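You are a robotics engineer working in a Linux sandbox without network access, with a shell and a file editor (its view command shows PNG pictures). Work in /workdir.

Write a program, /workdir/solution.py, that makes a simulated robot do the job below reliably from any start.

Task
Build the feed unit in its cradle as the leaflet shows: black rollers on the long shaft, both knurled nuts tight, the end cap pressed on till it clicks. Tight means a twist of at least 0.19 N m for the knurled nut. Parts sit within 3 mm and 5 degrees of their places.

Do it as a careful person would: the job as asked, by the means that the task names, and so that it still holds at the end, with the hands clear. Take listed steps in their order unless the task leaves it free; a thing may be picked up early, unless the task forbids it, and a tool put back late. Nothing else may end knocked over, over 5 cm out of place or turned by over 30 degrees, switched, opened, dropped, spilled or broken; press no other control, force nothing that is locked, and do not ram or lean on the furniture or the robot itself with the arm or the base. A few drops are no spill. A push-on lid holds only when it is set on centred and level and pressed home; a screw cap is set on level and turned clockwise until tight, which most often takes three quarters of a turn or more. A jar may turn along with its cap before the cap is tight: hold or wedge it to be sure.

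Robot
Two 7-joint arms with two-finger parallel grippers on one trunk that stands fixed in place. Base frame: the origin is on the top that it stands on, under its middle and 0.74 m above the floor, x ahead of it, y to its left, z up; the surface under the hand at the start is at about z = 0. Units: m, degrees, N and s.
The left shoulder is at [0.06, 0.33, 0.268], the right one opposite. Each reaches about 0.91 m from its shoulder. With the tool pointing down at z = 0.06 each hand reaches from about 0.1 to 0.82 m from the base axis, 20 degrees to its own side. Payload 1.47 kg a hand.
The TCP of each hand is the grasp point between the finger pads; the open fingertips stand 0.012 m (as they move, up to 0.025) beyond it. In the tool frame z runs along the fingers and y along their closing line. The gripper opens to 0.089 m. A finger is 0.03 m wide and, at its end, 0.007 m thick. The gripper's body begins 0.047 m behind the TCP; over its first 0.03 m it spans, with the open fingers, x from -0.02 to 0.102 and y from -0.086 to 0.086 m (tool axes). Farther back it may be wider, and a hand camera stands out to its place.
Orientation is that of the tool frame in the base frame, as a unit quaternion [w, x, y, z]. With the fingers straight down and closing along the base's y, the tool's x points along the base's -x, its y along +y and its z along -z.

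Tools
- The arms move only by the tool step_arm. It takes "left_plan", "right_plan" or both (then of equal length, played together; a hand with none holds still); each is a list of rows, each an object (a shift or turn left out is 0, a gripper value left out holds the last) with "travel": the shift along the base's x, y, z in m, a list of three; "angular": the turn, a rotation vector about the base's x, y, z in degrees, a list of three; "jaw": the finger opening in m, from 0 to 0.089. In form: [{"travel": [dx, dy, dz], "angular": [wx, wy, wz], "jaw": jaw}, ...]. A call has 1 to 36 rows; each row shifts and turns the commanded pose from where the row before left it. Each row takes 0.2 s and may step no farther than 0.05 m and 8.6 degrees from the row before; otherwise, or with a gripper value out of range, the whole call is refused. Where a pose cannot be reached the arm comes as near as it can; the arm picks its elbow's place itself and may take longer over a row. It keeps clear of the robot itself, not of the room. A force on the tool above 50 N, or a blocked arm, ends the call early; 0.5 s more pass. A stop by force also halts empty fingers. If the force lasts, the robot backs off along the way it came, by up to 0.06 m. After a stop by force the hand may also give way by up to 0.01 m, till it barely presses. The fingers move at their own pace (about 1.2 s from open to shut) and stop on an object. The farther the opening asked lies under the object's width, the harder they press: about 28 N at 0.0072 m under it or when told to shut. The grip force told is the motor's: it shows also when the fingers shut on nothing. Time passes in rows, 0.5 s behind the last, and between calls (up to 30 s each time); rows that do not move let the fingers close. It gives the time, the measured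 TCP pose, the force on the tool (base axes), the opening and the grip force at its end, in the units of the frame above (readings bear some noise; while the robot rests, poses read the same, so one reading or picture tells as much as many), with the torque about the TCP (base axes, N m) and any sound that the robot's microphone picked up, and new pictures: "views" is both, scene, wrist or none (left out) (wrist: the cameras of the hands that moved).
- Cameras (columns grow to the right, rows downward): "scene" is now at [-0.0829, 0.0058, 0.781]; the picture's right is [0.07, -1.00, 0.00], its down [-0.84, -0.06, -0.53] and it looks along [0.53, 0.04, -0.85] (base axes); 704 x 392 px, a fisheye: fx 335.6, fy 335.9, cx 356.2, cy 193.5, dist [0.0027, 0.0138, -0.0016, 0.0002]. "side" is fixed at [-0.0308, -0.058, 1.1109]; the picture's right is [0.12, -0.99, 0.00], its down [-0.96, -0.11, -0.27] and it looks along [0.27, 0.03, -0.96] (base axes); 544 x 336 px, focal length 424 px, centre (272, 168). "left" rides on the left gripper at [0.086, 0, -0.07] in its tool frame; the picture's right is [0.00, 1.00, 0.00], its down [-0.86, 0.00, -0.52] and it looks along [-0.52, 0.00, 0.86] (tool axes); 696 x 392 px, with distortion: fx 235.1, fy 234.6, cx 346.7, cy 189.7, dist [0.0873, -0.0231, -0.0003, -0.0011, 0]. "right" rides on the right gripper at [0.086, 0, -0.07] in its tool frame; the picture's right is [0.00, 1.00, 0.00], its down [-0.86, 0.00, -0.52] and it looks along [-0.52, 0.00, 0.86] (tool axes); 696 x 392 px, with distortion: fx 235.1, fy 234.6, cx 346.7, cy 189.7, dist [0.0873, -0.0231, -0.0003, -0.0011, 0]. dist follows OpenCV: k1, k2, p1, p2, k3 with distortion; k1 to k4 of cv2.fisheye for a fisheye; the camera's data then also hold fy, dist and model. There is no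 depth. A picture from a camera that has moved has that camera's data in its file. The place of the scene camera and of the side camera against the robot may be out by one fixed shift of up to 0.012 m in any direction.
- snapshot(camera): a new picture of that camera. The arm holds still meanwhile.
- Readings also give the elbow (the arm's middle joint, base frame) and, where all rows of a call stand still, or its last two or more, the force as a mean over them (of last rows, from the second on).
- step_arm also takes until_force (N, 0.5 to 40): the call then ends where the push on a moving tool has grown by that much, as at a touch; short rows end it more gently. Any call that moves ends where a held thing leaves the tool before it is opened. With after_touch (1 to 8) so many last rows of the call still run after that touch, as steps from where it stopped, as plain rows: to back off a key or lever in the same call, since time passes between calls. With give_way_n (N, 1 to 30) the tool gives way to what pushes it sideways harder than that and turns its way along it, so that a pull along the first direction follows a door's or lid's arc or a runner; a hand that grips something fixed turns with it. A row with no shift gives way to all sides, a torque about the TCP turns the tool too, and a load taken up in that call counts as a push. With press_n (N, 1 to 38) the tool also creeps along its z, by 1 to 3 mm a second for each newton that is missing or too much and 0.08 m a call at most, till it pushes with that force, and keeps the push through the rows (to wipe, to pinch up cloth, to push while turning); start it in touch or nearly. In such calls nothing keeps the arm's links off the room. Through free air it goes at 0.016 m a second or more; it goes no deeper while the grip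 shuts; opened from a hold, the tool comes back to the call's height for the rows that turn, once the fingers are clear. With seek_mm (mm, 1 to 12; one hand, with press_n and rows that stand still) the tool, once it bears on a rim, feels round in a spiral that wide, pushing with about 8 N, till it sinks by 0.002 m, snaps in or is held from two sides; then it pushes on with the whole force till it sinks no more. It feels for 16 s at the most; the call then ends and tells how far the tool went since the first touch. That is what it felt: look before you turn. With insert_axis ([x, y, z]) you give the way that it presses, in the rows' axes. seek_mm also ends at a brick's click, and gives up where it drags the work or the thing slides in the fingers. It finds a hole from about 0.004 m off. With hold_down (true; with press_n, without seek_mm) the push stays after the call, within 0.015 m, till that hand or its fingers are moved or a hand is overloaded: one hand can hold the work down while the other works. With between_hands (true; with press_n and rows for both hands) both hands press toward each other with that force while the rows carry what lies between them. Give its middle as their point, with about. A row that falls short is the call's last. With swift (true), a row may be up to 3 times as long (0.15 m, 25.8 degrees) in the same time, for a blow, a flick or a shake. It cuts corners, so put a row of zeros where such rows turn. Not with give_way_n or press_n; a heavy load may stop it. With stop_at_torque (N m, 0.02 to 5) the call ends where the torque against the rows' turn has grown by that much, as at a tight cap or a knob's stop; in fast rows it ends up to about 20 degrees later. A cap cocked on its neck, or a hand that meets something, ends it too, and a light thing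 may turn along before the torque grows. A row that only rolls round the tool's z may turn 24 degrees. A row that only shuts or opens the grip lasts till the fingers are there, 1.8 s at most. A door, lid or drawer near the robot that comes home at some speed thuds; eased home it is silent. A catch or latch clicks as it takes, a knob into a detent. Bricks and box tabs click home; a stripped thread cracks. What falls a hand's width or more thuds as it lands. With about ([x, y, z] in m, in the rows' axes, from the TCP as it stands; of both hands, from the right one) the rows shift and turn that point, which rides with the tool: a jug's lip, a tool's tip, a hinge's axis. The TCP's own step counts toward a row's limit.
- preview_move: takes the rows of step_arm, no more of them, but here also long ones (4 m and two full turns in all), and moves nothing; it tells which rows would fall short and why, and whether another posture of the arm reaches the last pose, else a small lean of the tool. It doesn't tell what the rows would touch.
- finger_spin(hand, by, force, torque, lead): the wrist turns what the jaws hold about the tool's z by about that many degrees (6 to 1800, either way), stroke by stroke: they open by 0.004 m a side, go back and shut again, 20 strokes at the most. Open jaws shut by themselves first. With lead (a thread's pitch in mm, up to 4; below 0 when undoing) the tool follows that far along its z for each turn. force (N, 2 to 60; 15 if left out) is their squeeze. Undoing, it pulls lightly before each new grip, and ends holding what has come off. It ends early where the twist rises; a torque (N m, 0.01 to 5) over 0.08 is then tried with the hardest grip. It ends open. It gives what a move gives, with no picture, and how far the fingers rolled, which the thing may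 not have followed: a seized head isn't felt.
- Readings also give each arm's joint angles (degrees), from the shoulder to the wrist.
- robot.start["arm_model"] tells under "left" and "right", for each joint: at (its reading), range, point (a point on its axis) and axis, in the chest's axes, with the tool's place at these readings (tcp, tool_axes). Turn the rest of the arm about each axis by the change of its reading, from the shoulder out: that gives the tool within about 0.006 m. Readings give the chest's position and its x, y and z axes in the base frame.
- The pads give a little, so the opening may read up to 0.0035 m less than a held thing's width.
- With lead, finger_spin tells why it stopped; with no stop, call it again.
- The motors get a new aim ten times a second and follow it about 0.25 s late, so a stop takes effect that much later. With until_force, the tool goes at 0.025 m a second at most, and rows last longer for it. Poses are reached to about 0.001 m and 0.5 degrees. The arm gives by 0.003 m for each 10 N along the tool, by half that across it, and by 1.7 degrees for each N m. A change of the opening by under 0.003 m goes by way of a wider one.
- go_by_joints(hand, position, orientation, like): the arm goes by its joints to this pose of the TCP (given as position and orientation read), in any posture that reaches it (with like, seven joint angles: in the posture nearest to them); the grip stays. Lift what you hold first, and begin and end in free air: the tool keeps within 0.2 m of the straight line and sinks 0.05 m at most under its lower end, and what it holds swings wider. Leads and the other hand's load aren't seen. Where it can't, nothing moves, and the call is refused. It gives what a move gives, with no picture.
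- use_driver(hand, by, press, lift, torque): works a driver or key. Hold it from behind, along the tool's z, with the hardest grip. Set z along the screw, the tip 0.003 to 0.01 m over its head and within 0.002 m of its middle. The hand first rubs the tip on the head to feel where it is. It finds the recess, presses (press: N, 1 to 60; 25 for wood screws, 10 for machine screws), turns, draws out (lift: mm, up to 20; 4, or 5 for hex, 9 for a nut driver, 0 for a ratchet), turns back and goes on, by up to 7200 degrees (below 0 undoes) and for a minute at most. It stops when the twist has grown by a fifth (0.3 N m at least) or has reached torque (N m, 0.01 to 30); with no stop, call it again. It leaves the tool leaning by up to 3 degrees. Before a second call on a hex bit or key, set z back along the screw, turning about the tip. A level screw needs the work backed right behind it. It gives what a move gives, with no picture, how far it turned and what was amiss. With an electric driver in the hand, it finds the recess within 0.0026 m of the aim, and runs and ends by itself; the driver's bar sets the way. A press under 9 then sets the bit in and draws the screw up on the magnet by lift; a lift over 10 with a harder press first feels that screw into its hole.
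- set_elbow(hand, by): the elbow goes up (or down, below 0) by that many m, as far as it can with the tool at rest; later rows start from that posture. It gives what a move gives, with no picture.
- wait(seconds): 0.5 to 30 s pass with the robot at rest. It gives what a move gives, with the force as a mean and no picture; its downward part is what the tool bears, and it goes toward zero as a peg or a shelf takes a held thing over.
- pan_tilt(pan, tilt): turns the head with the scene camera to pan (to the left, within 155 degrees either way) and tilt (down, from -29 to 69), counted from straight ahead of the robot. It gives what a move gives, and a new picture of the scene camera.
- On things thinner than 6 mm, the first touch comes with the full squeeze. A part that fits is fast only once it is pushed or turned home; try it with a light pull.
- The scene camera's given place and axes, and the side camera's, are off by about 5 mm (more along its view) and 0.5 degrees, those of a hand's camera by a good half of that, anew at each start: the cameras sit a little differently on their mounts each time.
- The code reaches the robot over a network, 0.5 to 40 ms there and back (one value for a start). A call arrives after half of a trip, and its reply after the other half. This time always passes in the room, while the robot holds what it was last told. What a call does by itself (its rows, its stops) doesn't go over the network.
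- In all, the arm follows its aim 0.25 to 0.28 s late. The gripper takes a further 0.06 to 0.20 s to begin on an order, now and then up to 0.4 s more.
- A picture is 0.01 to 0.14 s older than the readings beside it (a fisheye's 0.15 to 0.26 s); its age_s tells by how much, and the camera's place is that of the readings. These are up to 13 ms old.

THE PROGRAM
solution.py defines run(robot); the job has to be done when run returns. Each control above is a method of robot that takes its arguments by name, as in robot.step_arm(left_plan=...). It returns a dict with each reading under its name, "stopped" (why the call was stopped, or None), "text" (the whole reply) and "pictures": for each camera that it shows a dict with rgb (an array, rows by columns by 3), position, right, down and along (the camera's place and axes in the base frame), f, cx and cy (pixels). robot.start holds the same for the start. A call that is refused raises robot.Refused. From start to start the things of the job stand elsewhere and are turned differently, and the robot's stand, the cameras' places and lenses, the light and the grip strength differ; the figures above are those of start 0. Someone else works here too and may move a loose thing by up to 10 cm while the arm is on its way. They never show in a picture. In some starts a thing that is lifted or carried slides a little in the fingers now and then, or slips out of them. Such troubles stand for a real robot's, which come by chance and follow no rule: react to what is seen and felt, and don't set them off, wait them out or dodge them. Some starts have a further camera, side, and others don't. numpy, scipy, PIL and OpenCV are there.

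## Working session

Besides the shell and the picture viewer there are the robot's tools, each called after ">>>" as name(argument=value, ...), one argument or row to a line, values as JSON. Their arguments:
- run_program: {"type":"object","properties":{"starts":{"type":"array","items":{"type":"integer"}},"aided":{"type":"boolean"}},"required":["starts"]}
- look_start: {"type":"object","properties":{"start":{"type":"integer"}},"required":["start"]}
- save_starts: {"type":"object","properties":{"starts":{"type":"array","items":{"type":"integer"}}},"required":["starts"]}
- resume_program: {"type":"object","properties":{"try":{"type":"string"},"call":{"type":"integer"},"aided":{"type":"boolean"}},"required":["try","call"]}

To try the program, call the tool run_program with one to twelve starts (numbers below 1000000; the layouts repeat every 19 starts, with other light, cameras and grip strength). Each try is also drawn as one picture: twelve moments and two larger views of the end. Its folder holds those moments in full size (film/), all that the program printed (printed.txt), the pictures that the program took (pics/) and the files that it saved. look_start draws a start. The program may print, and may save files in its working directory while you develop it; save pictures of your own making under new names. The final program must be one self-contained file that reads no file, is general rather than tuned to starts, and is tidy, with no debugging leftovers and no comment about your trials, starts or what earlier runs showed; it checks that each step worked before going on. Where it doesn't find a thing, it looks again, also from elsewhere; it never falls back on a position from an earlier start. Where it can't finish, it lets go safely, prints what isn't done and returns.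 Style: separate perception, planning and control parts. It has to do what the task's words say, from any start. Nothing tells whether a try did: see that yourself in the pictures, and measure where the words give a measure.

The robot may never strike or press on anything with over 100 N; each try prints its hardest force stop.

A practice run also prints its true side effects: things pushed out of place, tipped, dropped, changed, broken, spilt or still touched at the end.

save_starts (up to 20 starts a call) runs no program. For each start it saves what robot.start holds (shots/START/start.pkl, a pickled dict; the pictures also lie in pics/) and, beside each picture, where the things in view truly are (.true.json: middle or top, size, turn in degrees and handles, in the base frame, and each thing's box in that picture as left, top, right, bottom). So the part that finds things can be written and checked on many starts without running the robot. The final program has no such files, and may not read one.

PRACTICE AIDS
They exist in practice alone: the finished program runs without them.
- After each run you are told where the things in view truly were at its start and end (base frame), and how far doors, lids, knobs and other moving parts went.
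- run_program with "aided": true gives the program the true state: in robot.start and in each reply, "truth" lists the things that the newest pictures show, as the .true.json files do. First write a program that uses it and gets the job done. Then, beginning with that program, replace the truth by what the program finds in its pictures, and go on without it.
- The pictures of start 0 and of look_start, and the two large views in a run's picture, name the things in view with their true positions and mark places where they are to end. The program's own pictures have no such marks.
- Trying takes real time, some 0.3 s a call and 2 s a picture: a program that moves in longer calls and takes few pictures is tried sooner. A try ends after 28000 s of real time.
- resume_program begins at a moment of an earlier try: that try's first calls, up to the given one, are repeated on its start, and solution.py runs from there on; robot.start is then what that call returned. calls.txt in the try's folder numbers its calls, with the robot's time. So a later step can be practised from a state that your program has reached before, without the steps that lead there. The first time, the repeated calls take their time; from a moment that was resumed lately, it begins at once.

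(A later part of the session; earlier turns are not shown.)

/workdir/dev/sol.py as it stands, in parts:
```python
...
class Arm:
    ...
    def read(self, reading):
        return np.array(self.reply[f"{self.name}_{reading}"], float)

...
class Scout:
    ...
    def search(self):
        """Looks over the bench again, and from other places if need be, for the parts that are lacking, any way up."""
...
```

```bash
cd /workdir; sed -n 260,500p dev/src/d_act.py; cat dev/h.py; cat dev/mk.sh dev/q.sh dev/ed.py
```

```text
    def admit(self, guess):
        """Lists a part as found if its kind is lacking. A turned part on the bench has to stand a close look first."""
        bench, kind = self.bench, guess.kind
        if not bench.lacks(kind):
            return
        if isinstance(kind, Slab) or kind.slender and guess.lean < 1:
            bench.loose.append(guess)
            return
        obstacles = Obstacles(bench.things)
        stations, arm = max(((close_stations(guess.middle, arm.shoulder, obstacles), arm) for arm in self.arms),
                            key=lambda pair: sum(0.4 - pose.place[2] for pose in pair[0]) - 0.05 * pair[1].parked)
        if len(stations) > 1:
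            part = at_rest(examine(guess, self.look_from(arm, stations), resting_heights(bench.things, kind)))
            if part.score > 0.19:
                bench.loose.append(part)


class Builder:
    """Does the leaflet's steps in their order."""

    def __init__(self, robot):
        self.robot = robot
        self.arms = [Arm(robot, "right"), Arm(robot, "left")]
        self.scout, self.bench = Scout(self.arms), None
        self.handy = {}

    def build(self):
        self.bench = self.scout.survey()
        for step in STEPS:
            self.do(step)
            self.bench.built.append(self.bench.in_place(step))
            print(f"Fitted: {step.kind.name}")

    def do(self, step):
        """Moves parts until the step's part is home, and takes up the work again where a move goes wrong."""
        patience, unsure = 10, self.bench.lacks(step.kind)
        while patience > 0:
            plan = None
            try:
                if unsure:
                    self.scout.search()
                if self.found_in_place(step):
                    return
                plan, patience, unsure = self.next_plan(step), patience - 0.2, False
                self.take(plan)
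                if plan.fits:
                    return self.fit(plan, step, wary=patience > 7.5)
                self.put_down(plan, plan.goal, 0)
                unsure = self.bench.lacks(plan.thing.kind)
            except (Trouble, self.robot.Refused) as trouble:
                print(f"At the {step.kind.name}: {trouble}")
                patience, unsure = patience - (1 if plan else 4), True
                if plan:
                    self.recover(plan, step)
        raise Defeat(f"the {step.kind.name} could not be fitted")

    def recover(self, plan, step):
        """Returns a part that is still held to where it came from; one that got lost over the unit may have dropped in."""
        arm, seat = plan.arm, self.bench.in_place(step)
        if arm.held:
            with contextlib.suppress(Trouble, self.robot.Refused):
                self.put_down(plan, plan.start, plan.thing.place[2])
            if arm.held:
                arm.let_go()
        elif plan.fits and self.bench.lacks(step.kind) and apart(arm.pose.place, seat.place) < 0.06:
            seat.place[2] += UNFASTENED_LIFT.get(step.kind, 0)
            if self.scout.sees_in_unit(arm, seat, 0.3):
                self.bench.loose.append(seat)

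    def found_in_place(self, step):
        """Whether a part that needs no fastening has turned up in its place; it then no longer counts as loose."""
        seat = self.bench.in_place(step)
        for part in self.bench.loose:
            if (part.kind is step.kind and part.kind not in UNFASTENED_LIFT and part.lean < 1
                    and np.linalg.norm(part.place - seat.place) < 3 * MM):
                self.bench.loose.remove(part)
                return True
        return False

    def planner(self, part, things=None):
        return Planner(part, things or self.bench.things, self.bench.cradle, self.arms)

    def is_awkward(self, part):
        """Whether a small part has fallen over, or stands where it could not be taken for fitting when its turn comes."""
        if part not in self.handy:
            turn = max(index for index, step in enumerate(STEPS) if step.kind is part.kind)
            by_then = self.bench.fixtures + [self.bench.in_place(step) for step in STEPS[:turn]]
            self.handy[part] = part.kind not in SMALL_PARTS or part.place[2] < MM and self.planner(part, by_then).is_handy()
        return not self.handy[part]

    def next_plan(self, step):
        """The best plan to fit a part of the step's kind, or to make one ready. Awkward parts are dealt with first."""
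        due = [part for part in self.bench.loose if part.kind is step.kind]
        for parts in [[part] for part in self.bench.loose if self.is_awkward(part)] + [due]:
            planners = [self.planner(part) for part in parts]
            plans = ([plan for planner in planners if planner.thing in due for plan in planner.plans_to_fit(step)]
                     or [plan for planner in planners for plan in planner.plans_to_set_aside()])
            if plans:
                return min(plans, key=lambda plan: plan.cost)
        self.bench.loose = [part for part in self.bench.loose if part not in due]
        raise Trouble("no hand can take it where it is" if due else "it is nowhere to be seen")

    def take(self, plan):
        arm, part = self.scout.use(plan.arm), plan.thing
        held, jaw, flat = in_tool(part, plan.start), plan.width + FINGER_ROOM, isinstance(part.kind, Slab)
        hover = part.extent()[1] + 12 * MM + finger_drop(plan.start.axes, jaw)

        def grasp(seen, height=0.0):
            if seen.score < 0.17:
                self.bench.loose.remove(plan.thing)
                raise Trouble(f"the {part.kind.name} is no longer where it was")
            return raised(holding_pose(held, seen.place, seen.axes @ held.axes.T), height)

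        if flat:
            arm.travel(raised(plan.start, TRAVEL_HEIGHT))
            part = fit_on_table(part, [arm.look()])
        arm.travel(grasp(part, max(hover, GUARDED_BELOW)), jaw=jaw)
        if abs(arm.width - jaw) > MM:
            arm.set_jaw(jaw)
        arm.descend(grasp(part, hover))
        part = seen_close(part, arm.look())
        arm.settle(grasp(part, hover), 1.2 * MM)
        arm.descend(grasp(part))
        arm.settle(grasp(part), 0.6 * MM)
        self.bench.loose.remove(plan.thing)
        arm.grip(part, plan.width, held.middle[1])

    def put_down(self, plan, goal, floor):
        """Puts the held part down on something at the height floor, and notes how it has come to lie."""
        arm = plan.arm
        arm.carry(goal, Obstacles(self.bench.things))
        above = raised(goal, goal.place[2] + (24 if arm.held.kind.slender else 8) * MM)
        arm.descend(above)
        arm.settle(above, (0.5 if arm.held.kind.slender else 2) * MM)
        arm.move(shifted(goal, -2 * MM * UP), SLOW_ROW, until_force=LIGHT_FORCE)
        part = from_tool(arm.held, Pose(arm.pose.place, goal.axes))
        arm.let_go()
        if max(part.lean, plan.thing.lean) < 1 and part.place[2] < floor + 5 * MM:
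            self.bench.loose.append(Thing(part.kind, at_height(part.place, floor), part.axes, part.score))
        else:
            self.scout.admit(part)

    def fit(self, plan, step, wary):
        arm, seat = plan.arm, self.bench.in_place(step)

        def over_seat(height):
            return holding_pose(arm.held, at_height(seat.place, height), plan.goal.axes)

        arm.carry(over_seat(step.entry + 30 * MM), Obstacles(self.bench.things))
        seen = seen_close(arm.load, arm.look(), 6 * MM)
        if wary and seen.score > 0.27 and apart(seen.place, arm.load.place) > 3.2 * MM:
            raise Trouble("it has slid in the fingers")
        arm.descend(over_seat(step.entry + 7 * MM))
        arm.settle(over_seat(step.entry + 4 * MM))
        {NUT: self.screw_on, CAP: self.press_on}.get(step.kind, self.slide_in)(arm, step, over_seat)
        if step.kind not in UNFASTENED_LIFT and not self.scout.sees_in_unit(arm, seat, 0.21):
            raise Trouble("it does not show in its place")

    @staticmethod
    def work_down(arm, goal, past):
        """Lowers the held part gently towards goal, and feels for the way in for as long as it is caught above past."""
        offsets = list(FEELING_OFFSETS)
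        while arm.feel_down(arm.pose.place[2] - goal.place[2]) and arm.load.place[2] > past:
            caught = arm.pose.place[2]
            arm.stir()
            if arm.pose.place[2] > caught - 0.8 * MM:
                if not offsets:
                    raise Trouble("it does not go in")
                arm.settle(Pose(at_height(goal.place + offsets.pop(0), caught + 2 * MM), goal.axes), 0.5 * MM)

    def slide_in(self, arm, step, over_seat):
        release = release_height(step)
        goal = over_seat(release - 1.5 * MM * (release == step.seat))
        self.work_down(arm, goal, step.catch - 3.5 * MM)
        for _ in range(3):
            if arm.load.place[2] > release + 1.2 * MM:
                arm.stir()
                arm.feel_down(arm.pose.place[2] - goal.place[2], GUARD_FORCE)
        part, pose = arm.load, arm.pose
        arm.let_go()
        if release == step.seat and not step.kind.slender and abs(part.place[2] - release + 0.5 * MM) > 1.7 * MM:
            if not abs(self.felt_excess(arm, step)) < 2 * MM:
                arm.set_jaw(arm.held_width + FINGER_ROOM)
                arm.descend(pose)
                arm.grip(part, arm.held_width)
                raise Trouble("it does not sit home")

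    @staticmethod
    def felt_excess(arm, step):
        """Lays the fingertips on the part that they have let go of. Gives how much too high it is, or nan if it's gone."""
        def tips():
            return arm.pose.place[2] - finger_drop(arm.pose.axes, arm.width)

        top = step.seat + step.kind.height
        above = shifted(arm.pose, (top + 14 * MM - tips()) * UP)
        arm.move(above)
        arm.set_jaw(arm.held_width - FINGER_ROOM)
        excess = tips() - top if arm.feel_down(tips() - top + 5 * MM, GUARD_FORCE) else np.nan
        arm.move(above)
        return excess

    def screw_on(self, arm, step, over_seat):
        self.work_down(arm, over_seat(step.seat), step.entry - 1.5 * MM)
        arm.held = None
        for _ in range(5):
            arm.reply = self.robot.finger_spin(hand=arm.name, by=1080, lead=NUT_PITCH_MM, torque=NUT_TORQUE)
            tight = "twist" in str(arm.reply["stopped"])
            if tight or arm.width < arm.held_width:
                break
        excess = self.felt_excess(arm, step)
        if np.isnan(excess):
            raise Trouble("it has come off its post")
        if not tight or excess > 2 * MM:
            raise Defeat("a knurled nut does not screw down tight")

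    def press_on(self, arm, step, over_seat):
        arm.sounds = ""
        self.work_down(arm, over_seat(step.seat), step.entry - 3.5 * MM)
        arm.feel_down(arm.load.place[2] - step.seat + 9 * MM, CAP_FORCE)
        if "snap" not in arm.sounds and "click" not in arm.sounds:
            raise Trouble("it does not click")
        arm.let_go()

    def clear_hands(self):
        for arm in sorted(self.arms, key=lambda arm: arm.parked):
            try:
                arm.park()
            except (Trouble, self.robot.Refused) as trouble:
                print(f"While clearing the hands: {trouble}")


def run(robot):
    builder = Builder(robot)
    try:
        builder.build()
        print("The feed unit is built.")
    except (Trouble, Defeat, robot.Refused) as trouble:
        done = len(builder.bench.built) if builder.bench else 0
        print(f"Stopped: {trouble}. Not done: {', '.join(step.kind.name for step in STEPS[done:])}.")
    builder.clear_hands()

# ---- dev harness ----
import pickle,time,sys,traceback
np.set_printoptions(precision=1,suppress=True,linewidth=200)
OPT=dict(steps=20,nuts=True,drops={},slides={})
OPT.update(__OPT__)
class Proxy:
    def __init__(s,r): s.r=r; s.start=r.start; s.Refused=r.Refused; s.n=0; s.f=open('trace.txt','w'); s.truth=[]; s.clock=0; s.hook=None; s.joints=[]
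    def __getattr__(s,name):
        def call(**kw):
            if s.hook: s.hook(name,kw)
            rep=getattr(s.r,name)(**kw); s.n+=1; s.clock=rep.get('clock',s.clock)
            if name=='snapshot': s.truth=rep.get('truth') or []
            h=kw.get('hand') or ('left' if 'left_plan' in kw else 'right' if 'right_plan' in kw else None)
            o={k:v for k,v in kw.items() if not k.endswith('plan') and k!='insert_axis'}
            if h and h+'_position' in rep:
                print(s.n,rep['clock'],name[:4],h[0],len(kw.get(h+'_plan',[])),o or '',np.array(rep[h+'_position'])*1000,rep[h+'_wrist_force'],rep[h+'_gripper_width'],str(rep['stopped'] or '').split('): ')[-1][:60],rep.get('heard',''),rep.get('fingers rolled',''),file=s.f,flush=True)
                if 'out of reach' in rep['text']: print('# REACH',np.round(rep[h+'_joint angles']),rep['text'][rep['text'].index('out of reach')+48:].split('\n')[0][:110],file=s.f)
                s.joints.append((s.n,h,rep[h+'_joint angles'],rep[h+'_position'],rep[h+'_orientation'],rep[h+'_elbow'],rep[h+'_wrist_force'],rep[h+'_moment'],rep[h+'_gripper_width']))
            elif name!='wait': print(s.n,name,o,file=s.f)
            return rep
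        return call
_run=run
def run(robot):
    P=Proxy(robot); G=globals(); rec=[]; rng=np.random.default_rng(int(abs(robot.start['pictures']['left']['rgb'].sum())))
    def log(*a): print('#',P.n,*a,file=P.f,flush=True)
    def T(t): return (t.kind.name,t.place,t.axes,t.score)
    def true_near(t):
        tr=P.truth['things'] if isinstance(P.truth,dict) else P.truth
        c=t.point(up=0.054) if t.kind is FRAME else t.middle
        tr=[x for x in tr if x['name'].split()[-1]==t.kind.name.split()[-1]]
        if not tr: return None
        x=min(tr,key=lambda x:np.linalg.norm(np.array(x['centre'])-c)); return np.r_[(x['centre']-c)*1000,x.get('tilt',0)]
    def wrapf(owner,name,before=None,after=None):
        f=owner[name] if isinstance(owner,dict) else getattr(owner,name)
        static=not isinstance(owner,dict) and isinstance(owner.__dict__[name],staticmethod)
        def g(*a,**k):
            if before: before(*a,**k)
            r=f(*a,**k)
            if after: after(r,*a,**k)
            return r
        owner.__setitem__(name,g) if isinstance(owner,dict) else setattr(owner,name,staticmethod(g) if static else g)
    B=[]
    wrapf(Builder,'build',lambda b:B.append(b))
    def seen(r,t,v,*a,**k):
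        who=sys._getframe(2).f_code.co_name
        if who=='seen_at_seat': return
        log('SEEN',who,t.kind.name,(r.place-t.place)*1000,'%.2f'%r.score,'true',true_near(t))
        rec.append(dict(n=P.n,who=who,thing=T(t),seen=T(r),eye=(v.eye,v.axes),true=true_near(t),step=len(B[0].bench.built),pose=[tuple(a.pose) for a in B[0].arms if not a.parked]))
    for nm in ('seen_close','seen_in_hand','seen_at_seat'):
        if nm in G: wrapf(G,nm,after=seen)
    def exam(r,g,vs,fl):
        log('EXAM',g.kind.name,g.middle*1000,'%.2f'%g.score,'->',r.middle*1000,'lean %.0f score %.2f'%(r.lean,r.score),'true',true_near(r))
        rec.append(dict(n=P.n,who='exam',thing=T(g),seen=T(r),views=[(v.n,v.eye,v.axes) for v in vs],true=true_near(r),things=[(t.kind and t.kind.name,t.place,t.axes) for t in B[0].scout.bench.things]))
    wrapf(G,'examine',after=exam)
    def tumb(r,k,vs,*a):
        log('TUMB',k.name,[(np.round(t.middle*1000),round(float(t.score),2)) for t in r[:4]])
        rec.append(dict(n=P.n,who='tumb',kind=k.name,views=[(v.n,v.eye,v.axes,v.earlier and v.earlier.n) for v in vs],truth=sum([v.truth for v in vs],[]),things=[(t.kind and t.kind.name,t.place,t.axes) for t in B[0].scout.bench.things]))
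    wrapf(G,'find_tumbled',after=tumb)
    def looked(v,a): v.n=P.n; v.truth=list(P.truth['things'] if isinstance(P.truth,dict) else P.truth)
    wrapf(Arm,'look',after=looked)
    tilt=lambda p: round(np.degrees(np.arcsin(-p.axes[2,0])))
    wrapf(Builder,'take',lambda b,p:log('TAKE',len(b.bench.built),p.thing.kind.name,p.arm.name,'fit' if p.fits else 'aside','cost %.1f'%p.cost,p.thing.place*1000,'lean %.0f'%p.thing.lean,'tilt',tilt(p.start),tilt(p.goal),'roll',round(roll_of(p.start,p.arm.shoulder)),round(roll_of(p.goal,p.arm.shoulder)),'t',P.clock))
    def rel(a):
        b=B[0].bench; st=STEPS[len(b.built)]; return (a.load.place-b.cradle.point(st.along))*1000 if a.held else a.pose.place*1000
    wrapf(Arm,'feel_down',after=lambda r,a,*x:log('DOWN',rel(a),r))
    wrapf(Arm,'stir',after=lambda r,a:log('STIR',rel(a)))
    wrapf(Scout,'survey',after=lambda b,s:log('SURVEY',b.cradle.place*1000,'%.2f'%b.cradle.yaw,len(b.loose),[a.mount*1000 for a in s.arms]))
    wrapf(Scout,'search',lambda s:log('SEARCH',[k.name for k in s.bench.lacking]))
    Trouble.__init__=lambda s,m:(log('TROUBLE',m),Exception.__init__(s,m))[1]
    Defeat.__init__=lambda s,m:(log('DEFEAT',m),Exception.__init__(s,m))[1]
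    def after_fit(r,b,plan,st):
        a=plan.arm; t=b.bench.in_place(st)
        def seat_low(): seen_close(t,a.look(),1.5*MM)
        def seat_high(): seen_close(t,a.look(),1.5*MM)
        seat_low(); a.move(raised(a.pose,0.19)); seat_high()
    if OPT.get('seatlook'): wrapf(Builder,'fit',after=after_fit)
    def do(b,st):
        if len(b.bench.built)>=OPT['steps']: raise Defeat('dev end')
    wrapf(Builder,'do',do)
    if not OPT['nuts']:
        STEPS[:]=[s for s in STEPS if s.kind is not NUT]
    drops=dict(OPT['drops']) if isinstance(OPT['drops'],dict) else {int(k):1 for k in rng.choice(OPT['among'],OPT['drops'],replace=False)}
    def carry(a,*x):
        i=len(B[0].bench.built)
        if rng.random()<drops.pop(i,0):
            def hook(name,kw):
                rows=kw[a.name+'_plan']; k=rng.integers(1,len(rows)); P.hook=None; log('DROP',a.held.kind.name,k,len(rows))
                robot.step_arm(**{a.name+'_plan':rows[:k]+[dict(r,jaw=a.held_width+0.005) for r in rows[k:k+3]]}); P.n+=1
                rows[:]=[{'jaw':0.0}]
            P.hook=hook
    wrapf(Arm,'carry',carry)
    try: _run(P)
    except Exception: log('CRASH',' | '.join(l.strip() for l in traceback.format_exc().splitlines() if 'File' in l and ', in g' not in l or 'Error' in l)[-700:]); print('CRASH')
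    pickle.dump(rec,open('rec.pkl','wb')); pickle.dump(P.joints,open('joints.pkl','wb'))
    log('END',len(B[0].bench.built) if B and B[0].bench else None,P.clock); print('\n'*3000)
cd /workdir/dev; sh build.sh; (cat sol.py; sed "s/__OPT__/dict($1)/" h.py) > ../solution.py; python -m pyflakes sol.py 2>/dev/null; python -c "import sol"
grep -E "^# .*(${2:-TROUBLE|CRASH|DEFEAT|END})" /workdir/runs/$1*/trace.txt -H | sed 's/.*runs.0.._start//; s/.trace.txt:#//; s/array//g; s/  */ /g' | cut -c1-${3:-150}
def sub(f,*pairs):
    f='/workdir/dev/src/'+f+'.py'; s=open(f).read()
    for a,b in pairs:
        assert a in s,a
        s=s.replace(a,b)
    open(f,'w').write(s)
def cut(f,a,b,new):
    f='/workdir/dev/src/'+f+'.py'; s=open(f).read(); i=s.index(a); j=s.index(b,i) if b else len(s)
    open(f,'w').write(s[:i]+new+s[j:])
```

```bash
cd /workdir; sh dev/q.sh 022 "CRASH" 900; for s in 50 44; do echo; sh dev/q.sh 022_start$s "TAKE|EXAM|DROP|TROUBLE|DEFEAT" 170; done
```

```text
43 89 CRASH File "solution.py", line 1864, in run | File "solution.py", line 1766, in run | File "solution.py", line 1561, in build | File "solution.py", line 1572, in do | File "solution.py", line 1521, in search | File "solution.py", line 1544, in admit | File "solution.py", line 622, in examine | File "solution.py", line 577, in likely_poses | ValueError: not enough values to unpack (expected 2, got 0)
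49 503 CRASH File "solution.py", line 1864, in run | File "solution.py", line 1766, in run | File "solution.py", line 1561, in build | File "solution.py", line 1572, in do | File "solution.py", line 1521, in search | File "solution.py", line 1544, in admit | File "solution.py", line 622, in examine | File "solution.py", line 577, in likely_poses | ValueError: not enough values to unpack (expected 2, got 0)
54 337 CRASH File "solution.py", line 1864, in run | File "solution.py", line 1766, in run | File "solution.py", line 1561, in build | File "solution.py", line 1576, in do | File "solution.py", line 1834, in <lambda> | File "solution.py", line 1833, in <lambda> | ValueError: cannot convert float NaN to integer

50 59 TAKE 0 spacer sleeve left aside cost 1.4 [ 73.8 -88.7 0. ] lean 0 tilt 15 15 roll 248 254 t 97.0
50 72 TAKE 0 belt pulley left aside cost 1.1 [ 264.2 -245.8 0. ] lean 0 tilt 8 8 roll 210 165 t 134.2
50 83 TAKE 0 white roller right aside cost 1.0 [ 191.2 -198.9 0. ] lean 0 tilt 15 15 roll 185 181 t 153.9
50 101 TAKE 0 end cap right aside cost 1.2 [ 214.8 -331. 0. ] lean 0 tilt -20 -20 roll 31 51 t 191.9
50 105 TROUBLE the end cap is no longer where it was
50 146 EXAM end cap [ 194.7 -280.5 7. ] 0.56 -> [ 193.6 -279.8 6.4] lean 3 score 0.53 true None
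50 146 TAKE 0 end cap right aside cost 1.2 [ 193.6 -279.8 0. ] lean 0 tilt 24 24 roll 140 131 t 277.7
50 157 TAKE 0 lower frame right fit cost 0.8 [426.4 154.8 0. ] lean 0 tilt 0 0 roll 51 41 t 299.1
50 168 TROUBLE the lower frame slipped out of the fingers
50 208 EXAM white roller [327.1 14.6 10. ] 0.64 -> [327.1 15. 10. ] lean 1 score 0.40 true [-0.1 0. -0. 0. ]
50 217 EXAM long shaft [359.7 65.8 29.5] 0.17 -> [352.5 66.1 34.6] lean 80 score 0.17 true [-10.5 109.9 21.4 0. ]
50 226 EXAM long shaft [392.2 123. 5.6] 0.14 -> [362.4 67.8 32.7] lean 85 score 0.09 true [-20.4 108.2 23.3 0. ]
50 236 EXAM long shaft [355.4 59.1 26.4] 0.14 -> [362.8 67.3 33.1] lean 80 score 0.17 true [-20.8 108.7 22.9 0. ]
50 240 TROUBLE the left hand did not get to [0.3 0.2 0.1] (stopped in row 22 (left hand): the force on the tool passed its limit at 53 N (the readings are from after the 
50 243 EXAM long shaft [331.8 177.6 18.2] 0.13 -> [342. 185.7 34.9] lean 69 score 0.12 true [ 0. -9.7 21.1 0. ]
50 253 EXAM short shaft [363.7 64. 27.6] 0.18 -> [358.3 66.8 33.5] lean 99 score 0.17 true [-16.3 109.2 22.5 0. ]
50 262 EXAM short shaft [360.1 67.7 29.6] 0.16 -> [359.3 66.4 34.5] lean 104 score 0.16 true [-17.3 109.6 21.5 0. ]
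50 263 TROUBLE the left hand did not get to [0.4 0.2 0.1] (stopped in row 33 (left hand): the force on the tool passed its limit at 50 N (the readings are from after the 
50 269 EXAM short shaft [355.6 179.6 9.3] 0.15 -> [351.6 175.8 15.1] lean 79 score 0.12 true [-9.6 0.2 40.9 0. ]
50 279 EXAM short shaft [294.1 4.1 15.2] 0.13 -> [247.5 -29.6 19. ] lean 100 score 0.12 true [ 94.5 205.6 37. 0. ]
50 325 EXAM long shaft [ 494.3 -221.6 6.4] 0.21 -> [ 494.4 -150.8 4.8] lean 92 score 0.11 true [-152.4 326.8 51.2 0. ]
50 334 EXAM long shaft [327.4 183.9 11.1] 0.20 -> [377.8 191.8 32. ] lean 67 score 0.10 true [-35.8 -15.8 24. 0. ]
50 343 EXAM long shaft [491.7 -19.7 14.4] 0.17 -> [493.7 -15.6 3.3] lean 90 score 0.11 true [-151.7 191.6 52.7 0. ]
50 352 EXAM long shaft [492.8 -29.6 7. ] 0.16 -> [494.4 -17.1 4.6] lean 91 score 0.11 true [-152.4 193.1 51.4 0. ]
50 361 EXAM short shaft [494.4 83.4 5.6] 0.19 -> [494.1 36.3 4.6] lean 91 score 0.10 true [-152.1 139.7 51.4 0. ]
50 370 EXAM short shaft [221.5 142.9 13. ] 0.18 -> [214.5 143. 15.2] lean 90 score 0.14 true [127.5 33. 40.8 0. ]
50 379 EXAM short shaft [224.3 142.8 13.4] 0.18 -> [230.6 143.1 15.5] lean 90 score 0.14 true [111.4 32.9 40.5 0. ]
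50 389 EXAM short shaft [362. 69.1 29.2] 0.18 -> [357.7 67.3 34.1] lean 99 score 0.18 true [-15.7 108.7 21.9 0. ]
50 389 TROUBLE it is nowhere to be seen
50 429 EXAM long shaft [360.3 68. 29.4] 0.14 -> [362.6 67.4 33.1] lean 80 score 0.18 true [-20.6 108.6 22.9 0. ]
50 438 EXAM long shaft [341.8 173.8 5. ] 0.14 -> [341.5 200.6 8.2] lean 88 score 0.13 true [ 0.5 -24.6 47.8 0. ]
50 448 EXAM long shaft [281. 3.6 16. ] 0.13 -> [291.1 3.4 16.6] lean 90 score 0.14 true [ 50.9 172.6 39.4 0. ]
50 457 EXAM long shaft [355.5 60.8 26.5] 0.13 -> [353.8 66.2 34.1] lean 81 score 0.16 true [-11.8 109.8 21.9 0. ]
50 466 EXAM short shaft [363.4 63.8 27.5] 0.20 -> [364.6 67.3 32.2] lean 78 score 0.20 true [-22.6 108.7 23.8 0. ]
50 512 EXAM long shaft [494.3 71.7 5.5] 0.21 -> [494.3 24.9 6.1] lean 90 score 0.10 true [-152.3 151.1 49.9 0. ]
50 521 EXAM long shaft [ 306.7 -127.4 10.8] 0.18 -> [ 305.9 -110.2 8.6] lean 86 score 0.10 true [ 36.1 286.2 47.4 0. ]
50 531 EXAM long shaft [ 494.6 -238.4 6.5] 0.17 -> [ 494. -173.9 5.8] lean 89 score 0.10 true [-152. 349.9 50.2 0. ]
50 541 EXAM long shaft [297.7 18.4 8. ] 0.17 -> [367.8 70. 23.4] lean 70 score 0.12 true [-25.8 106. 32.6 0. ]
50 541 TROUBLE it is nowhere to be seen
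50 541 DEFEAT the lower frame could not be fitted

44 59 TAKE 0 white roller right aside cost 1.1 [ 211.9 -326.2 0. ] lean 0 tilt -20 -20 roll 329 319 t 96.4
44 70 DROP white roller 7 12
44 72 TROUBLE the white roller slipped out of the fingers
44 112 EXAM white roller [ 269.5 -308.8 15.4] 0.39 -> [ 269.4 -309.6 16. ] lean 90 score 0.32 true [-0.4 0.6 -1. 90. ]
44 112 TAKE 0 spacer sleeve right aside cost 1.6 [ 137.2 -213.8 0. ] lean 0 tilt 24 24 roll 164 160 t 237.1
44 126 TAKE 0 end cap right aside cost 1.4 [ 141.2 -386.9 0. ] lean 0 tilt 32 32 roll 185 187 t 273.0
44 143 TAKE 0 white roller right aside cost 1.1 [ 261.6 -315.9 15. ] lean 90 tilt 24 -58 roll 212 257 t 303.6
44 166 EXAM white roller [ 320.8 -303.8 12.8] 0.56 -> [ 320.5 -301.5 10.8] lean 2 score 0.43 true [-0.5 -0.5 -0.8 0. ]
44 166 TAKE 0 lower frame right fit cost 0.9 [117.1 -98.2 0. ] lean 0 tilt 0 0 roll 87 53 t 349.1
44 195 TAKE 1 flanged bush right fit cost 0.5 [147.3 111.1 0. ] lean 0 tilt 0 0 roll 81 80 t 394.8
44 225 TAKE 2 flanged bush right fit cost 0.5 [ 234.2 -144.7 0. ] lean 0 tilt 0 0 roll 53 54 t 442.2
44 249 TAKE 3 long shaft right fit cost 0.4 [391.4 174.9 5. ] lean 0 tilt 0 0 roll 123 120 t 474.7
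44 271 TAKE 4 short shaft right fit cost 0.5 [391.6 126.9 5. ] lean 0 tilt 0 0 roll 66 64 t 508.4
44 281 DROP short shaft 16 20
44 283 TROUBLE the short shaft slipped out of the fingers
44 332 EXAM spacer sleeve [ 416.8 -193.2 6. ] 0.63 -> [ 416.1 -193.7 5.6] lean 1 score 0.40 true [ 0.9 -0.3 0.4 0. ]
44 341 EXAM short shaft [ 396.3 -170.4 5.1] 0.34 -> [ 395.9 -171.1 5.4] lean 90 score 0.27 true [ 0.1 0.1 -0.4 90. ]
44 341 TAKE 4 short shaft left aside cost 16.3 [ 391.1 -120.3 5. ] lean 90 tilt -45 -58 roll 151 248 t 662.7
44 353 TROUBLE the left hand did not get to [0.5 0.1 0.1] (stopped in row 25 (left hand): the arm was blocked (hand on something outside); the commanded pose is now the m
44 373 EXAM short shaft [ 396.8 -169.4 5.2] 0.42 -> [ 396.3 -168.8 4.8] lean 90 score 0.31 true [ 0.7 -0.2 0.2 90. ]
44 373 TAKE 4 short shaft left aside cost 14.9 [ 391.5 -118. 5. ] lean 90 tilt -45 -58 roll 151 287 t 761.2
44 400 EXAM short shaft [481.4 115.7 14.3] 0.37 -> [480.9 117.2 4.6] lean 90 score 0.29 true [ 1.1 -0.2 0.4 90. ]
44 400 TAKE 4 short shaft left fit cost 0.9 [472.7 66.9 5. ] lean 90 tilt 0 -90 roll 285 150 t 832.2
44 414 TROUBLE the left hand did not get to [ 0.3 -0.1 0.1] (stopped in row 3 (left hand): the force on the tool changed by as much as was asked; the commanded pose now l
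44 430 EXAM short shaft [480.2 117. 4.9] 0.46 -> [479.1 116.3 4.5] lean 90 score 0.31 true [ 0.9 -0.3 0.5 90. ]
44 430 TAKE 4 short shaft right fit cost 1.1 [471.3 65.9 5. ] lean 90 tilt 0 -90 roll 213 51 t 908.1
44 445 TROUBLE the right hand did not get to [ 0.3 -0.1 0.1] (stopped in row 3 (right hand): the force on the tool changed by as much as was asked; the commanded pose now
44 463 EXAM short shaft [480.5 116.6 5.2] 0.43 -> [480.6 117.6 5.6] lean 90 score 0.26 true [-0.6 -0.6 -0.6 90. ]
44 463 TAKE 4 short shaft right fit cost 1.1 [472.4 67.2 5. ] lean 90 tilt 8 -82 roll 213 288 t 996.5
44 483 TAKE 5 spacer sleeve right fit cost 0.6 [ 511.3 -412.2 0. ] lean 0 tilt 0 0 roll 250 250 t 1050.3
44 505 TAKE 6 spacer sleeve right fit cost 0.6 [ 361.7 -417.3 0. ] lean 0 tilt 0 0 roll 266 264 t 1093.8
44 513 DROP spacer sleeve 16 20
44 515 TROUBLE the spacer sleeve slipped out of the fingers
44 564 EXAM spacer sleeve [ 531.2 -145.8 8. ] 0.19 -> [ 529.4 -145.7 8. ] lean 91 score 0.28 true [-0.4 -0.3 1. 90. ]
44 564 TAKE 6 spacer sleeve right aside cost 3.5 [ 524.5 -142.2 8.5] lean 90 tilt 15 -58 roll 301 232 t 1219.0
44 574 TROUBLE the right hand did not get to [ 0.5 -0.1 0. ] (stopped in row 1 (right hand): the force on the tool changed by as much as was asked; the commanded pose now
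44 574 TAKE 6 spacer sleeve right aside cost 3.9 [ 524.5 -142.2 8.5] lean 90 tilt -58 24 roll 121 72 t 1250.1
44 596 EXAM spacer sleeve [441.5 115.7 8.4] 0.48 -> [442.4 115.5 6.9] lean 1 score 0.41 true None
44 596 TAKE 6 spacer sleeve right fit cost 0.6 [ 416.1 -193.7 0. ] lean 0 tilt 0 0 roll 269 264 t 1292.3
44 619 TAKE 7 black roller right fit cost 0.5 [ 417.2 -142.8 0. ] lean 0 tilt 0 0 roll 242 240 t 1345.4
44 632 DROP black roller 5 13
44 634 TROUBLE the black roller slipped out of the fingers
44 685 EXAM black roller [ 393.2 -131.7 10. ] 0.65 -> [ 392.7 -132.3 9.1] lean 1 score 0.37 true [0.3 0.3 0.9 0. ]
44 685 TAKE 7 black roller left fit cost 0.5 [448.8 -67.3 0. ] lean 0 tilt 0 0 roll 306 309 t 1460.4
44 708 TAKE 8 white roller left fit cost 0.5 [435.7 -11.9 0. ] lean 0 tilt 0 0 roll 312 311 t 1503.9
44 718 DROP white roller 13 15
44 720 TROUBLE the white roller slipped out of the fingers
44 773 EXAM spacer sleeve [430.1 123.8 6. ] 0.71 -> [431. 123.3 6.9] lean 1 score 0.38 true [ -0. -0.3 -0.9 180. ]
44 785 EXAM black roller [ 395.8 -140.3 10. ] 0.65 -> [ 395.4 -140.7 8.9] lean 180 score 0.38 true [ 0.6 -0.3 1.1 0. ]
44 794 EXAM white roller [452.8 113.6 10. ] 0.28 -> [452.1 113.4 15. ] lean 89 score 0.35 true [-0.1 0.6 -0. 90. ]
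44 794 TAKE 8 white roller left aside cost 3.2 [446.9 104.8 15. ] lean 90 tilt -45 32 roll 85 77 t 1671.1
44 807 TROUBLE the left hand did not get to [0.4 0.1 0. ] (stopped in row 1 (left hand): the force on the tool changed by as much as was asked; the commanded pose now lie
44 821 EXAM white roller [452.5 112.9 15.2] 0.64 -> [451.7 112.5 14.6] lean 90 score 0.36 true [ 0.3 -0.5 0.4 90. ]
44 821 TAKE 8 white roller right aside cost 14.2 [456.8 121.1 15. ] lean 90 tilt 8 -10 roll 281 267 t 1722.3
44 834 TROUBLE the right hand did not get to [0.4 0.1 0. ] (stopped in row 1 (right hand): the force on the tool changed by as much as was asked; the commanded pose now l
44 850 EXAM white roller [451.5 111.5 14.9] 0.45 -> [450.9 112. 16.3] lean 92 score 0.34 true None
44 850 TAKE 8 white roller left aside cost 4.8 [445.9 103.4 15. ] lean 90 tilt -58 0 roll 269 255 t 1792.3
44 858 TROUBLE the left hand did not get to [0.4 0.1 0. ] (stopped in row 1 (left hand): the force on the tool changed by as much as was asked; the commanded pose now lie
44 858 TAKE 8 white roller left aside cost 5.6 [445.9 103.4 15. ] lean 90 tilt -58 0 roll 269 255 t 1818.0
44 864 TROUBLE the left hand did not get to [0.4 0.1 0. ] (stopped in row 1 (left hand): the force on the tool changed by as much as was asked; the commanded pose now lie
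44 864 TAKE 8 white roller left aside cost 6.6 [445.9 103.4 15. ] lean 90 tilt -58 0 roll 269 255 t 1828.5
44 870 TROUBLE the left hand did not get to [0.4 0.1 0. ] (stopped in row 1 (left hand): the force on the tool changed by as much as was asked; the commanded pose now lie
44 870 TAKE 8 white roller left aside cost 7.6 [445.9 103.4 15. ] lean 90 tilt -58 0 roll 269 255 t 1838.8
44 877 TROUBLE the left hand did not get to [0.4 0.1 0. ] (stopped in row 1 (left hand): the force on the tool changed by as much as was asked; the commanded pose now lie
44 877 TAKE 8 white roller left aside cost 8.6 [445.9 103.4 15. ] lean 90 tilt -58 0 roll 269 255 t 1850.2
44 883 TROUBLE the left hand did not get to [0.4 0.1 0. ] (stopped in row 1 (left hand): the force on the tool changed by as much as was asked; the commanded pose now lie
44 883 TAKE 8 white roller left aside cost 9.6 [445.9 103.4 15. ] lean 90 tilt -58 0 roll 269 255 t 1860.8
44 889 TROUBLE the left hand did not get to [0.4 0.1 0. ] (stopped in row 1 (left hand): the force on the tool changed by as much as was asked; the commanded pose now lie
44 889 DEFEAT the white roller could not be fitted
```

```bash
cd /workdir; ls runs | tail -14; d=$(ls -d runs/022_start50*); ls $d $d/film; grep -nE "^(# )?(15[7-9]|16[0-9]|170) " $d/trace.txt | cut -c1-220
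```

```text
021_start55
021_start56
022_start38
022_start41
022_start43
022_start44
022_start45
022_start46
022_start48
022_start49
022_start50
022_start53
022_start54
022_start55
runs/022_start50:
calls.txt
film
film.png
joints.pkl
pics
printed.txt
rec.pkl
solution.py
trace.txt

runs/022_start50/film:
00_0s.png
01_38s.png
02_76s.png
03_129s.png
04_183s.png
05_262s.png
06_464s.png
07_699s.png
08_968s.png
09_1179s.png
10_1411s.png
11_1612s.png
134:157 299.1 step r 1  [ 393.3 -274.7   31.1] [-0.3, -0.6, 0.6] 0.0242   
135:# 157 TAKE 0 lower frame right fit cost 0.8 [426.4 154.8   0. ] lean 0 tilt 0 0 roll 51 41 t 299.1
136:158 304.0 step r 18  [428.6 146.9 209. ] [-0.3, -0.5, -0.4] 0.0888   
137:160 snapshot {'camera': 'right'}
138:161 306.6 step r 5  [426.9 147.8 151.7] [0.2, -0.2, 0.6] 0.052   
139:162 311.4 step r 3 {'until_force': 6} [428.4 147.5  43.3] [-0.4, -0.4, 0.0] 0.052   
140:164 snapshot {'camera': 'right'}
141:# 164 SEEN take lower frame [-0.2  0.5  0. ] 0.37 true [-0.5 -0.3  0.   0. ]
142:165 313.2 step r 1  [427.1 148.1  46.2] [-0.1, -0.9, -0.3] 0.052   
143:166 314.5 step r 1 {'until_force': 6} [427.1 148.   25.3] [0.0, -0.7, 0.0] 0.052   
144:167 316.1 step r 1  [426.8 148.1  25.5] [0.6, -0.7, 0.4] 0.044   
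145:168 318.5 step r 20  [394.   92.1 148.7] [-0.2, -0.7, 0.5] 0.0 the held thing left the tool; the commanded pose is now the   
146:# 168 TROUBLE the lower frame slipped out of the fingers
147:# 168 SEARCH ['lower frame']
148:169 322.4 step r 17  [ 400.4 -372.7  250.6] [-0.4, 0.6, 0.8] 0.0889   
```

View /workdir/runs/022_start50/film.png

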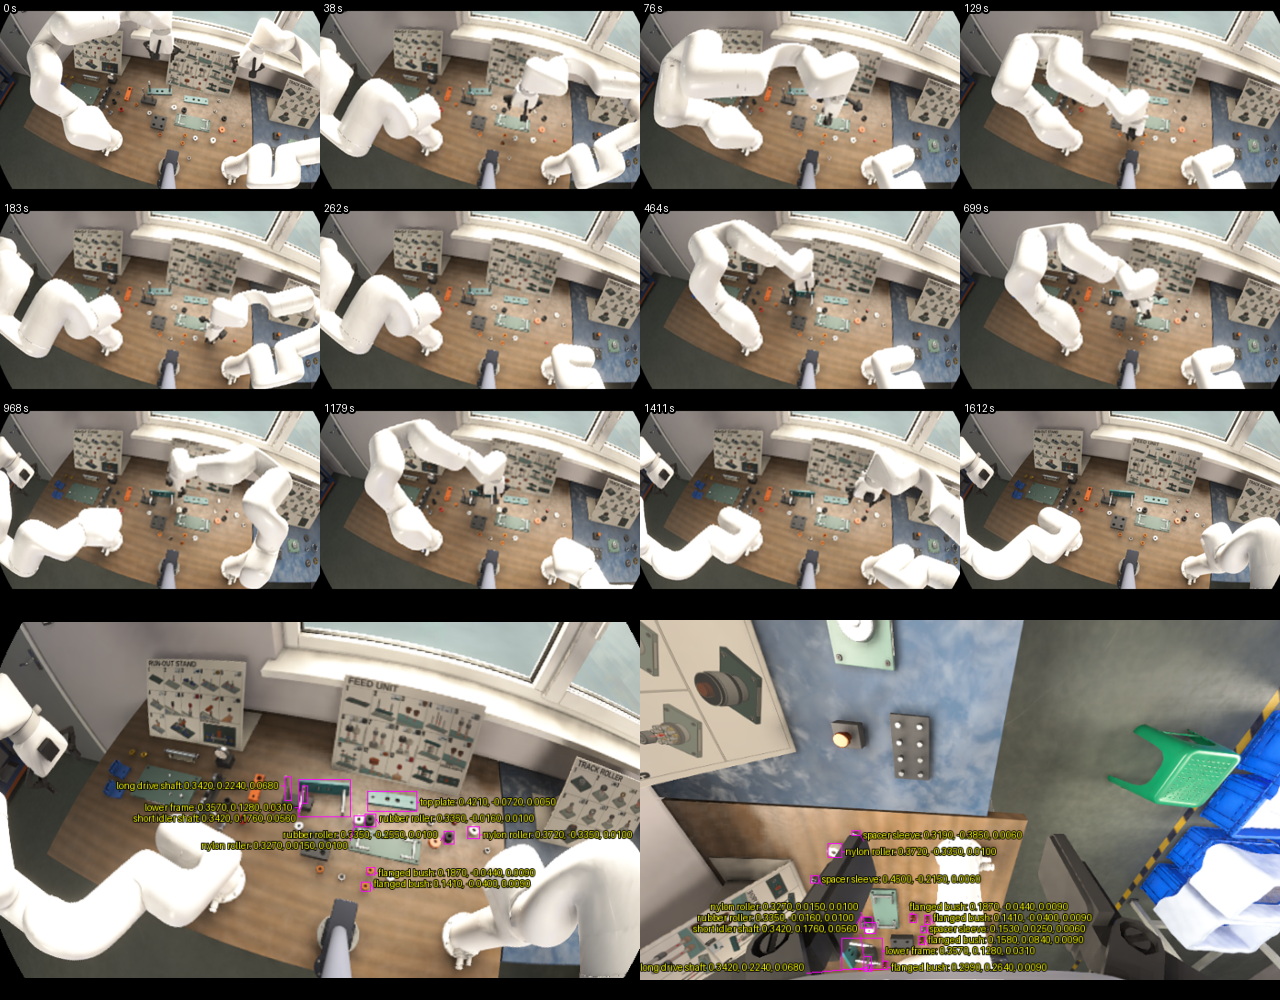

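```bash
cd /workdir; cat > dev/t_slip.py <<'E'
import glob,re,sys
tot=0
for f in sorted(glob.glob('/workdir/runs/0*/trace.txt')):
    L=open(f).read().split('\n'); takes=0; out=[]; lastdrop=-9
    for i,l in enumerate(L):
        if ' TAKE ' in l: takes+=1; ti=i
        if ' DROP ' in l: lastdrop=i
        if 'TROUBLE' in l and 'slipped out' in l and i-lastdrop>4:
            prev=[x for x in L[ti:i] if not x.startswith('#') and ' step ' in x]
            P=lambda x:[float(v) for v in re.search(r'\[([-\d. ]+)\] \[',x).group(1).split()]
            out.append((takes,l.split('the ')[1].split(' slipped')[0],P(prev[-2]),P(prev[-1]),round(float(prev[-1].split()[1])-float(prev[-2].split()[1]),1)))
    tot+=takes
    if out: print(f.split('/')[3],takes,*out,sep='\n   ')
print(tot)
E
python dev/t_slip.py; ls runs | cut -c1-3 | uniq -c | tr '\n' ' '
```

```text
013_start10
   6
   (6, 'long shaft', [392.1, 273.4, 119.9], [320.7, -11.4, 245.8], 4.8)
015_start0
   14
   (7, 'long shaft', [392.4, 273.8, 118.9], [319.9, -12.3, 246.5], 5.0)
015_start12
   29
   (2, 'belt pulley', [265.5, -246.0, 29.3], [314.9, -216.6, 60.7], 2.2)
015_start3
   20
   (4, 'knurled nut', [189.5, -223.4, 29.9], [197.0, -155.4, 56.8], 2.0)
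021_start39
   30
   (24, 'knurled nut', [366.5, 132.0, 28.2], [357.2, 52.3, 175.1], 2.6)
021_start42
   28
   (9, 'long shaft', [391.0, 273.9, 120.3], [383.0, 240.9, 238.3], 2.2)
   (24, 'knurled nut', [508.8, 80.7, 27.9], [430.7, 68.3, 89.6], 2.2)
021_start47
   28
   (18, 'flanged bush', [194.2, -99.7, 35.6], [277.5, -171.3, 172.3], 3.1)
   (20, 'flanged bush', [210.7, 36.4, 27.4], [218.0, 43.8, 57.2], 1.8)
021_start55
   1
   (1, 'belt pulley', [140.5, -112.2, 26.5], [206.3, 53.4, 52.2], 2.8)
022_start45
   18
   (4, 'lower frame', [462.2, -62.3, 25.9], [400.0, -82.8, 56.1], 2.0)
022_start50
   6
   (6, 'lower frame', [426.8, 148.1, 25.5], [394.0, 92.1, 148.7], 2.4)
022_start55
   22
   (14, 'short shaft', [392.5, 226.0, 114.4], [380.0, 166.9, 148.0], 1.9)
667
      1 002       1 003       1 004       1 005       1 006       2 007       9 008       8 009       3 010      11 011       1 012       4 013       1 014      12 015       1 016       1 017       1 018       1 019       1 020      12 021      12 022 
```

```bash
cd /workdir; grep -E "^(# )?(40[7-9]|41[0-6]|44[1-6]|47[2-9]) " runs/022_start44/trace.txt | cut -c1-170; echo; grep -E "^(# )?(79[4-9]|80[0-8]|85[2-9]) " runs/022_start44/trace.txt | cut -c1-170; echo;  grep -E "^(# )?(35[0-5]) " runs/022_start44/trace.txt | cut -c1-200
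```

```text
407 855.8 step l 1  [483.9 137.8  25.6] [0.0, 0.0, 0.5] 0.018   
408 856.5 step l 1  [485.6 137.4  26.6] [-0.7, 1.0, 0.6] 0.018   
409 857.2 step l 1  [484.1 136.6  25.6] [0.8, 0.1, 0.0] 0.018   
410 858.5 step l 1  [484.1 136.8  25.5] [0.6, 0.2, 0.7] 0.0097   
411 865.1 step l 30  [ 320.8 -119.8  225.8] [-0.1, -0.1, -0.9] 0.0097   
413 snapshot {'camera': 'left'}
# 413 SEEN fit short shaft [-0.8  1.   0. ] 0.41 true [ 0.2 -0.5  0.   0. ]
414 870.7 step l 3 {'until_force': 6} [ 322.2 -119.8  136.9] [-0.4, 0.5, -0.1] 0.0097 the force on the tool changed by as much as was asked; the c  
# 414 TROUBLE the left hand did not get to [ 0.3 -0.1  0.1] (stopped in row 3 (left hand): the force on the tool changed by as much as was asked; the commanded pose now l
415 877.6 step l 32  [486.9 138.8  52.4] [0.1, -0.1, -0.2] 0.0097   
416 878.4 step l 1 {'until_force': 6} [483.1 136.8  49.9] [-0.3, 1.3, -0.8] 0.0097   
441 946.3 step r 1  [481.8 134.9  25.5] [-0.4, -0.5, 0.8] 0.0098   
442 953.1 step r 31  [ 322.8 -121.1  223.5] [-0.5, 0.0, -1.0] 0.0098   
444 snapshot {'camera': 'right'}
# 444 SEEN fit short shaft [0.8 1.5 0. ] 0.38 true [0.2 0.6 0.2 0. ]
445 958.0 step r 3 {'until_force': 6} [ 320.  -122.   151.6] [0.2, -1.0, 1.2] 0.0098 the force on the tool changed by as much as was asked; the c  
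# 445 TROUBLE the right hand did not get to [ 0.3 -0.1  0.1] (stopped in row 3 (right hand): the force on the tool changed by as much as was asked; the commanded pose now
446 965.0 step r 32  [484.1 140.1  51. ] [0.5, -0.3, -1.0] 0.0098   
472 1030.4 step r 24  [ 341.3 -153.7  227.1] [-0.1, 1.0, 0.3] 0.0102   
474 snapshot {'camera': 'right'}
# 474 SEEN fit short shaft [ 1.3 -0.8  0. ] 0.34 true [-0.1  0.4  0.2  1. ]
475 1037.0 step r 3 {'until_force': 6} [ 338.6 -153.4  105.8] [0.8, 0.5, -0.6] 0.0102   
476 1037.7 step r 1  [ 339.  -154.5  103.3] [0.3, -0.2, 0.1] 0.0102   
477 1038.4 step r 1  [ 338.9 -155.5  103.4] [-0.4, -0.1, 0.4] 0.0102   
478 1039.2 step r 1  [ 339.  -154.5  103.2] [-0.5, -0.5, -0.6] 0.0102   
479 1044.2 step r 22 {'until_force': 2.8} [ 338.8 -155.3   81.1] [-0.3, 0.0, 0.2] 0.0102 the force on the tool changed by as much as was asked; the c  
# 479 DOWN [-0.6 -1.2 10. ] True

794 snapshot {'camera': 'left'}
# 794 EXAM white roller [452.8 113.6  10. ] 0.28 -> [452.1 113.4  15. ] lean 89 score 0.35 true [-0.1  0.6 -0.  90. ]
# 794 TAKE 8 white roller left aside cost 3.2 [446.9 104.8  15. ] lean 90 tilt -45 32 roll 85 77 t 1671.1
795 1680.2 step l 32  [465.8 132.9 151. ] [0.0, 0.5, 0.1] 0.0381   
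796 1684.0 step l 2 {'until_force': 6} [462.2 134.2  69.5] [-0.4, -0.4, -0.1] 0.0381   
798 snapshot {'camera': 'left'}
# 798 SEEN take white roller [-0.2  0.9  0. ] 0.64 true [-0.1  0.6  0.  90. ]
799 1685.8 step l 1  [463.7 132.6  68.4] [0.1, 0.1, -0.2] 0.0381   
800 1687.9 step l 1 {'until_force': 6} [464.  134.9  29.6] [-1.0, 0.3, 0.3] 0.0381   
801 1688.6 step l 1  [463.7 133.   29.5] [0.2, 0.1, -0.3] 0.0381   
802 1689.3 step l 1  [464.  133.7  28.2] [0.2, 0.8, -0.7] 0.0381   
803 1690.0 step l 1  [463.5 132.7  29.2] [0.5, 0.3, 0.7] 0.0381   
804 1690.8 step l 1  [463.7 133.6  29.2] [0.2, -0.2, -0.6] 0.0381   
805 1692.1 step l 1  [463.8 133.6  29.2] [-0.7, 0.1, 0.6] 0.0294   
806 1695.2 step l 13  [375.3  90.3  68.3] [-1.2, -0.6, -1.6] 0.0294   
807 1696.4 step l 1 {'until_force': 6} [374.9  90.4  61.6] [0.0, -0.7, -0.2] 0.0294 the force on the tool changed by as much as was asked; the c  
# 807 TROUBLE the left hand did not get to [0.4 0.1 0. ] (stopped in row 1 (left hand): the force on the tool changed by as much as was asked; the commanded pose now lies
808 1699.5 step l 13  [465.1 133.4  60.3] [-0.3, -0.2, 0.0] 0.0294   
852 1803.5 step r 4  [  90.5 -678.2  349.3] [-0.2, -0.3, -0.3] 0.0889   
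853 1810.2 step l 31  [451.7 110.7 149.3] [-0.9, -0.2, 0.7] 0.0376   
854 1814.0 step l 2 {'until_force': 6} [450.5 110.8  67.4] [-0.2, 0.1, 0.2] 0.0376   
856 snapshot {'camera': 'left'}
# 856 SEEN take white roller [-0.6 -0.5  0. ] 0.56 true None
857 1815.8 step l 1  [449.  110.2  67.7] [0.6, 0.2, -0.4] 0.0376   
858 1818.0 step l 1 {'until_force': 6} [447.5 108.3  36.7] [-0.5, 0.1, 1.2] 0.0376 the force on the tool changed by as much as was asked; the c  
# 858 TROUBLE the left hand did not get to [0.4 0.1 0. ] (stopped in row 1 (left hand): the force on the tool changed by as much as was asked; the commanded pose now lies
# 858 SEARCH []
# 858 TAKE 8 white roller left aside cost 5.6 [445.9 103.4  15. ] lean 90 tilt -58 0 roll 269 255 t 1818.0
859 1820.6 step l 8  [448.5 111.4 152.7] [0.6, 0.7, -0.1] 0.0376   

350 694.5 step l 1  [ 395.8 -168.2   28.9] [-0.4, -0.1, 0.2] 0.0175   
351 695.3 step l 1  [ 395.8 -168.3   28.7] [-0.4, 0.9, 0.0] 0.0175   
352 696.4 step l 1  [ 395.4 -169.3   28.8] [0.3, 0.2, -0.2] 0.0099   
353 703.7 step l 25  [477.  100.7  72.8] [0.7, 0.5, -1.6] 0.0099 the arm was blocked (hand on something outside); the command  
# 353 TROUBLE the left hand did not get to [0.5 0.1 0.1] (stopped in row 25 (left hand): the arm was blocked (hand on something outside); the commanded pose is now the measured one)
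354 708.6 step l 22  [ 395.5 -167.2  136.2] [0.4, 0.3, -0.4] 0.0099   
355 712.5 step l 2 {'until_force': 6} [ 394.5 -168.6   52.9] [-0.2, 1.0, -2.5] 0.0099   
```

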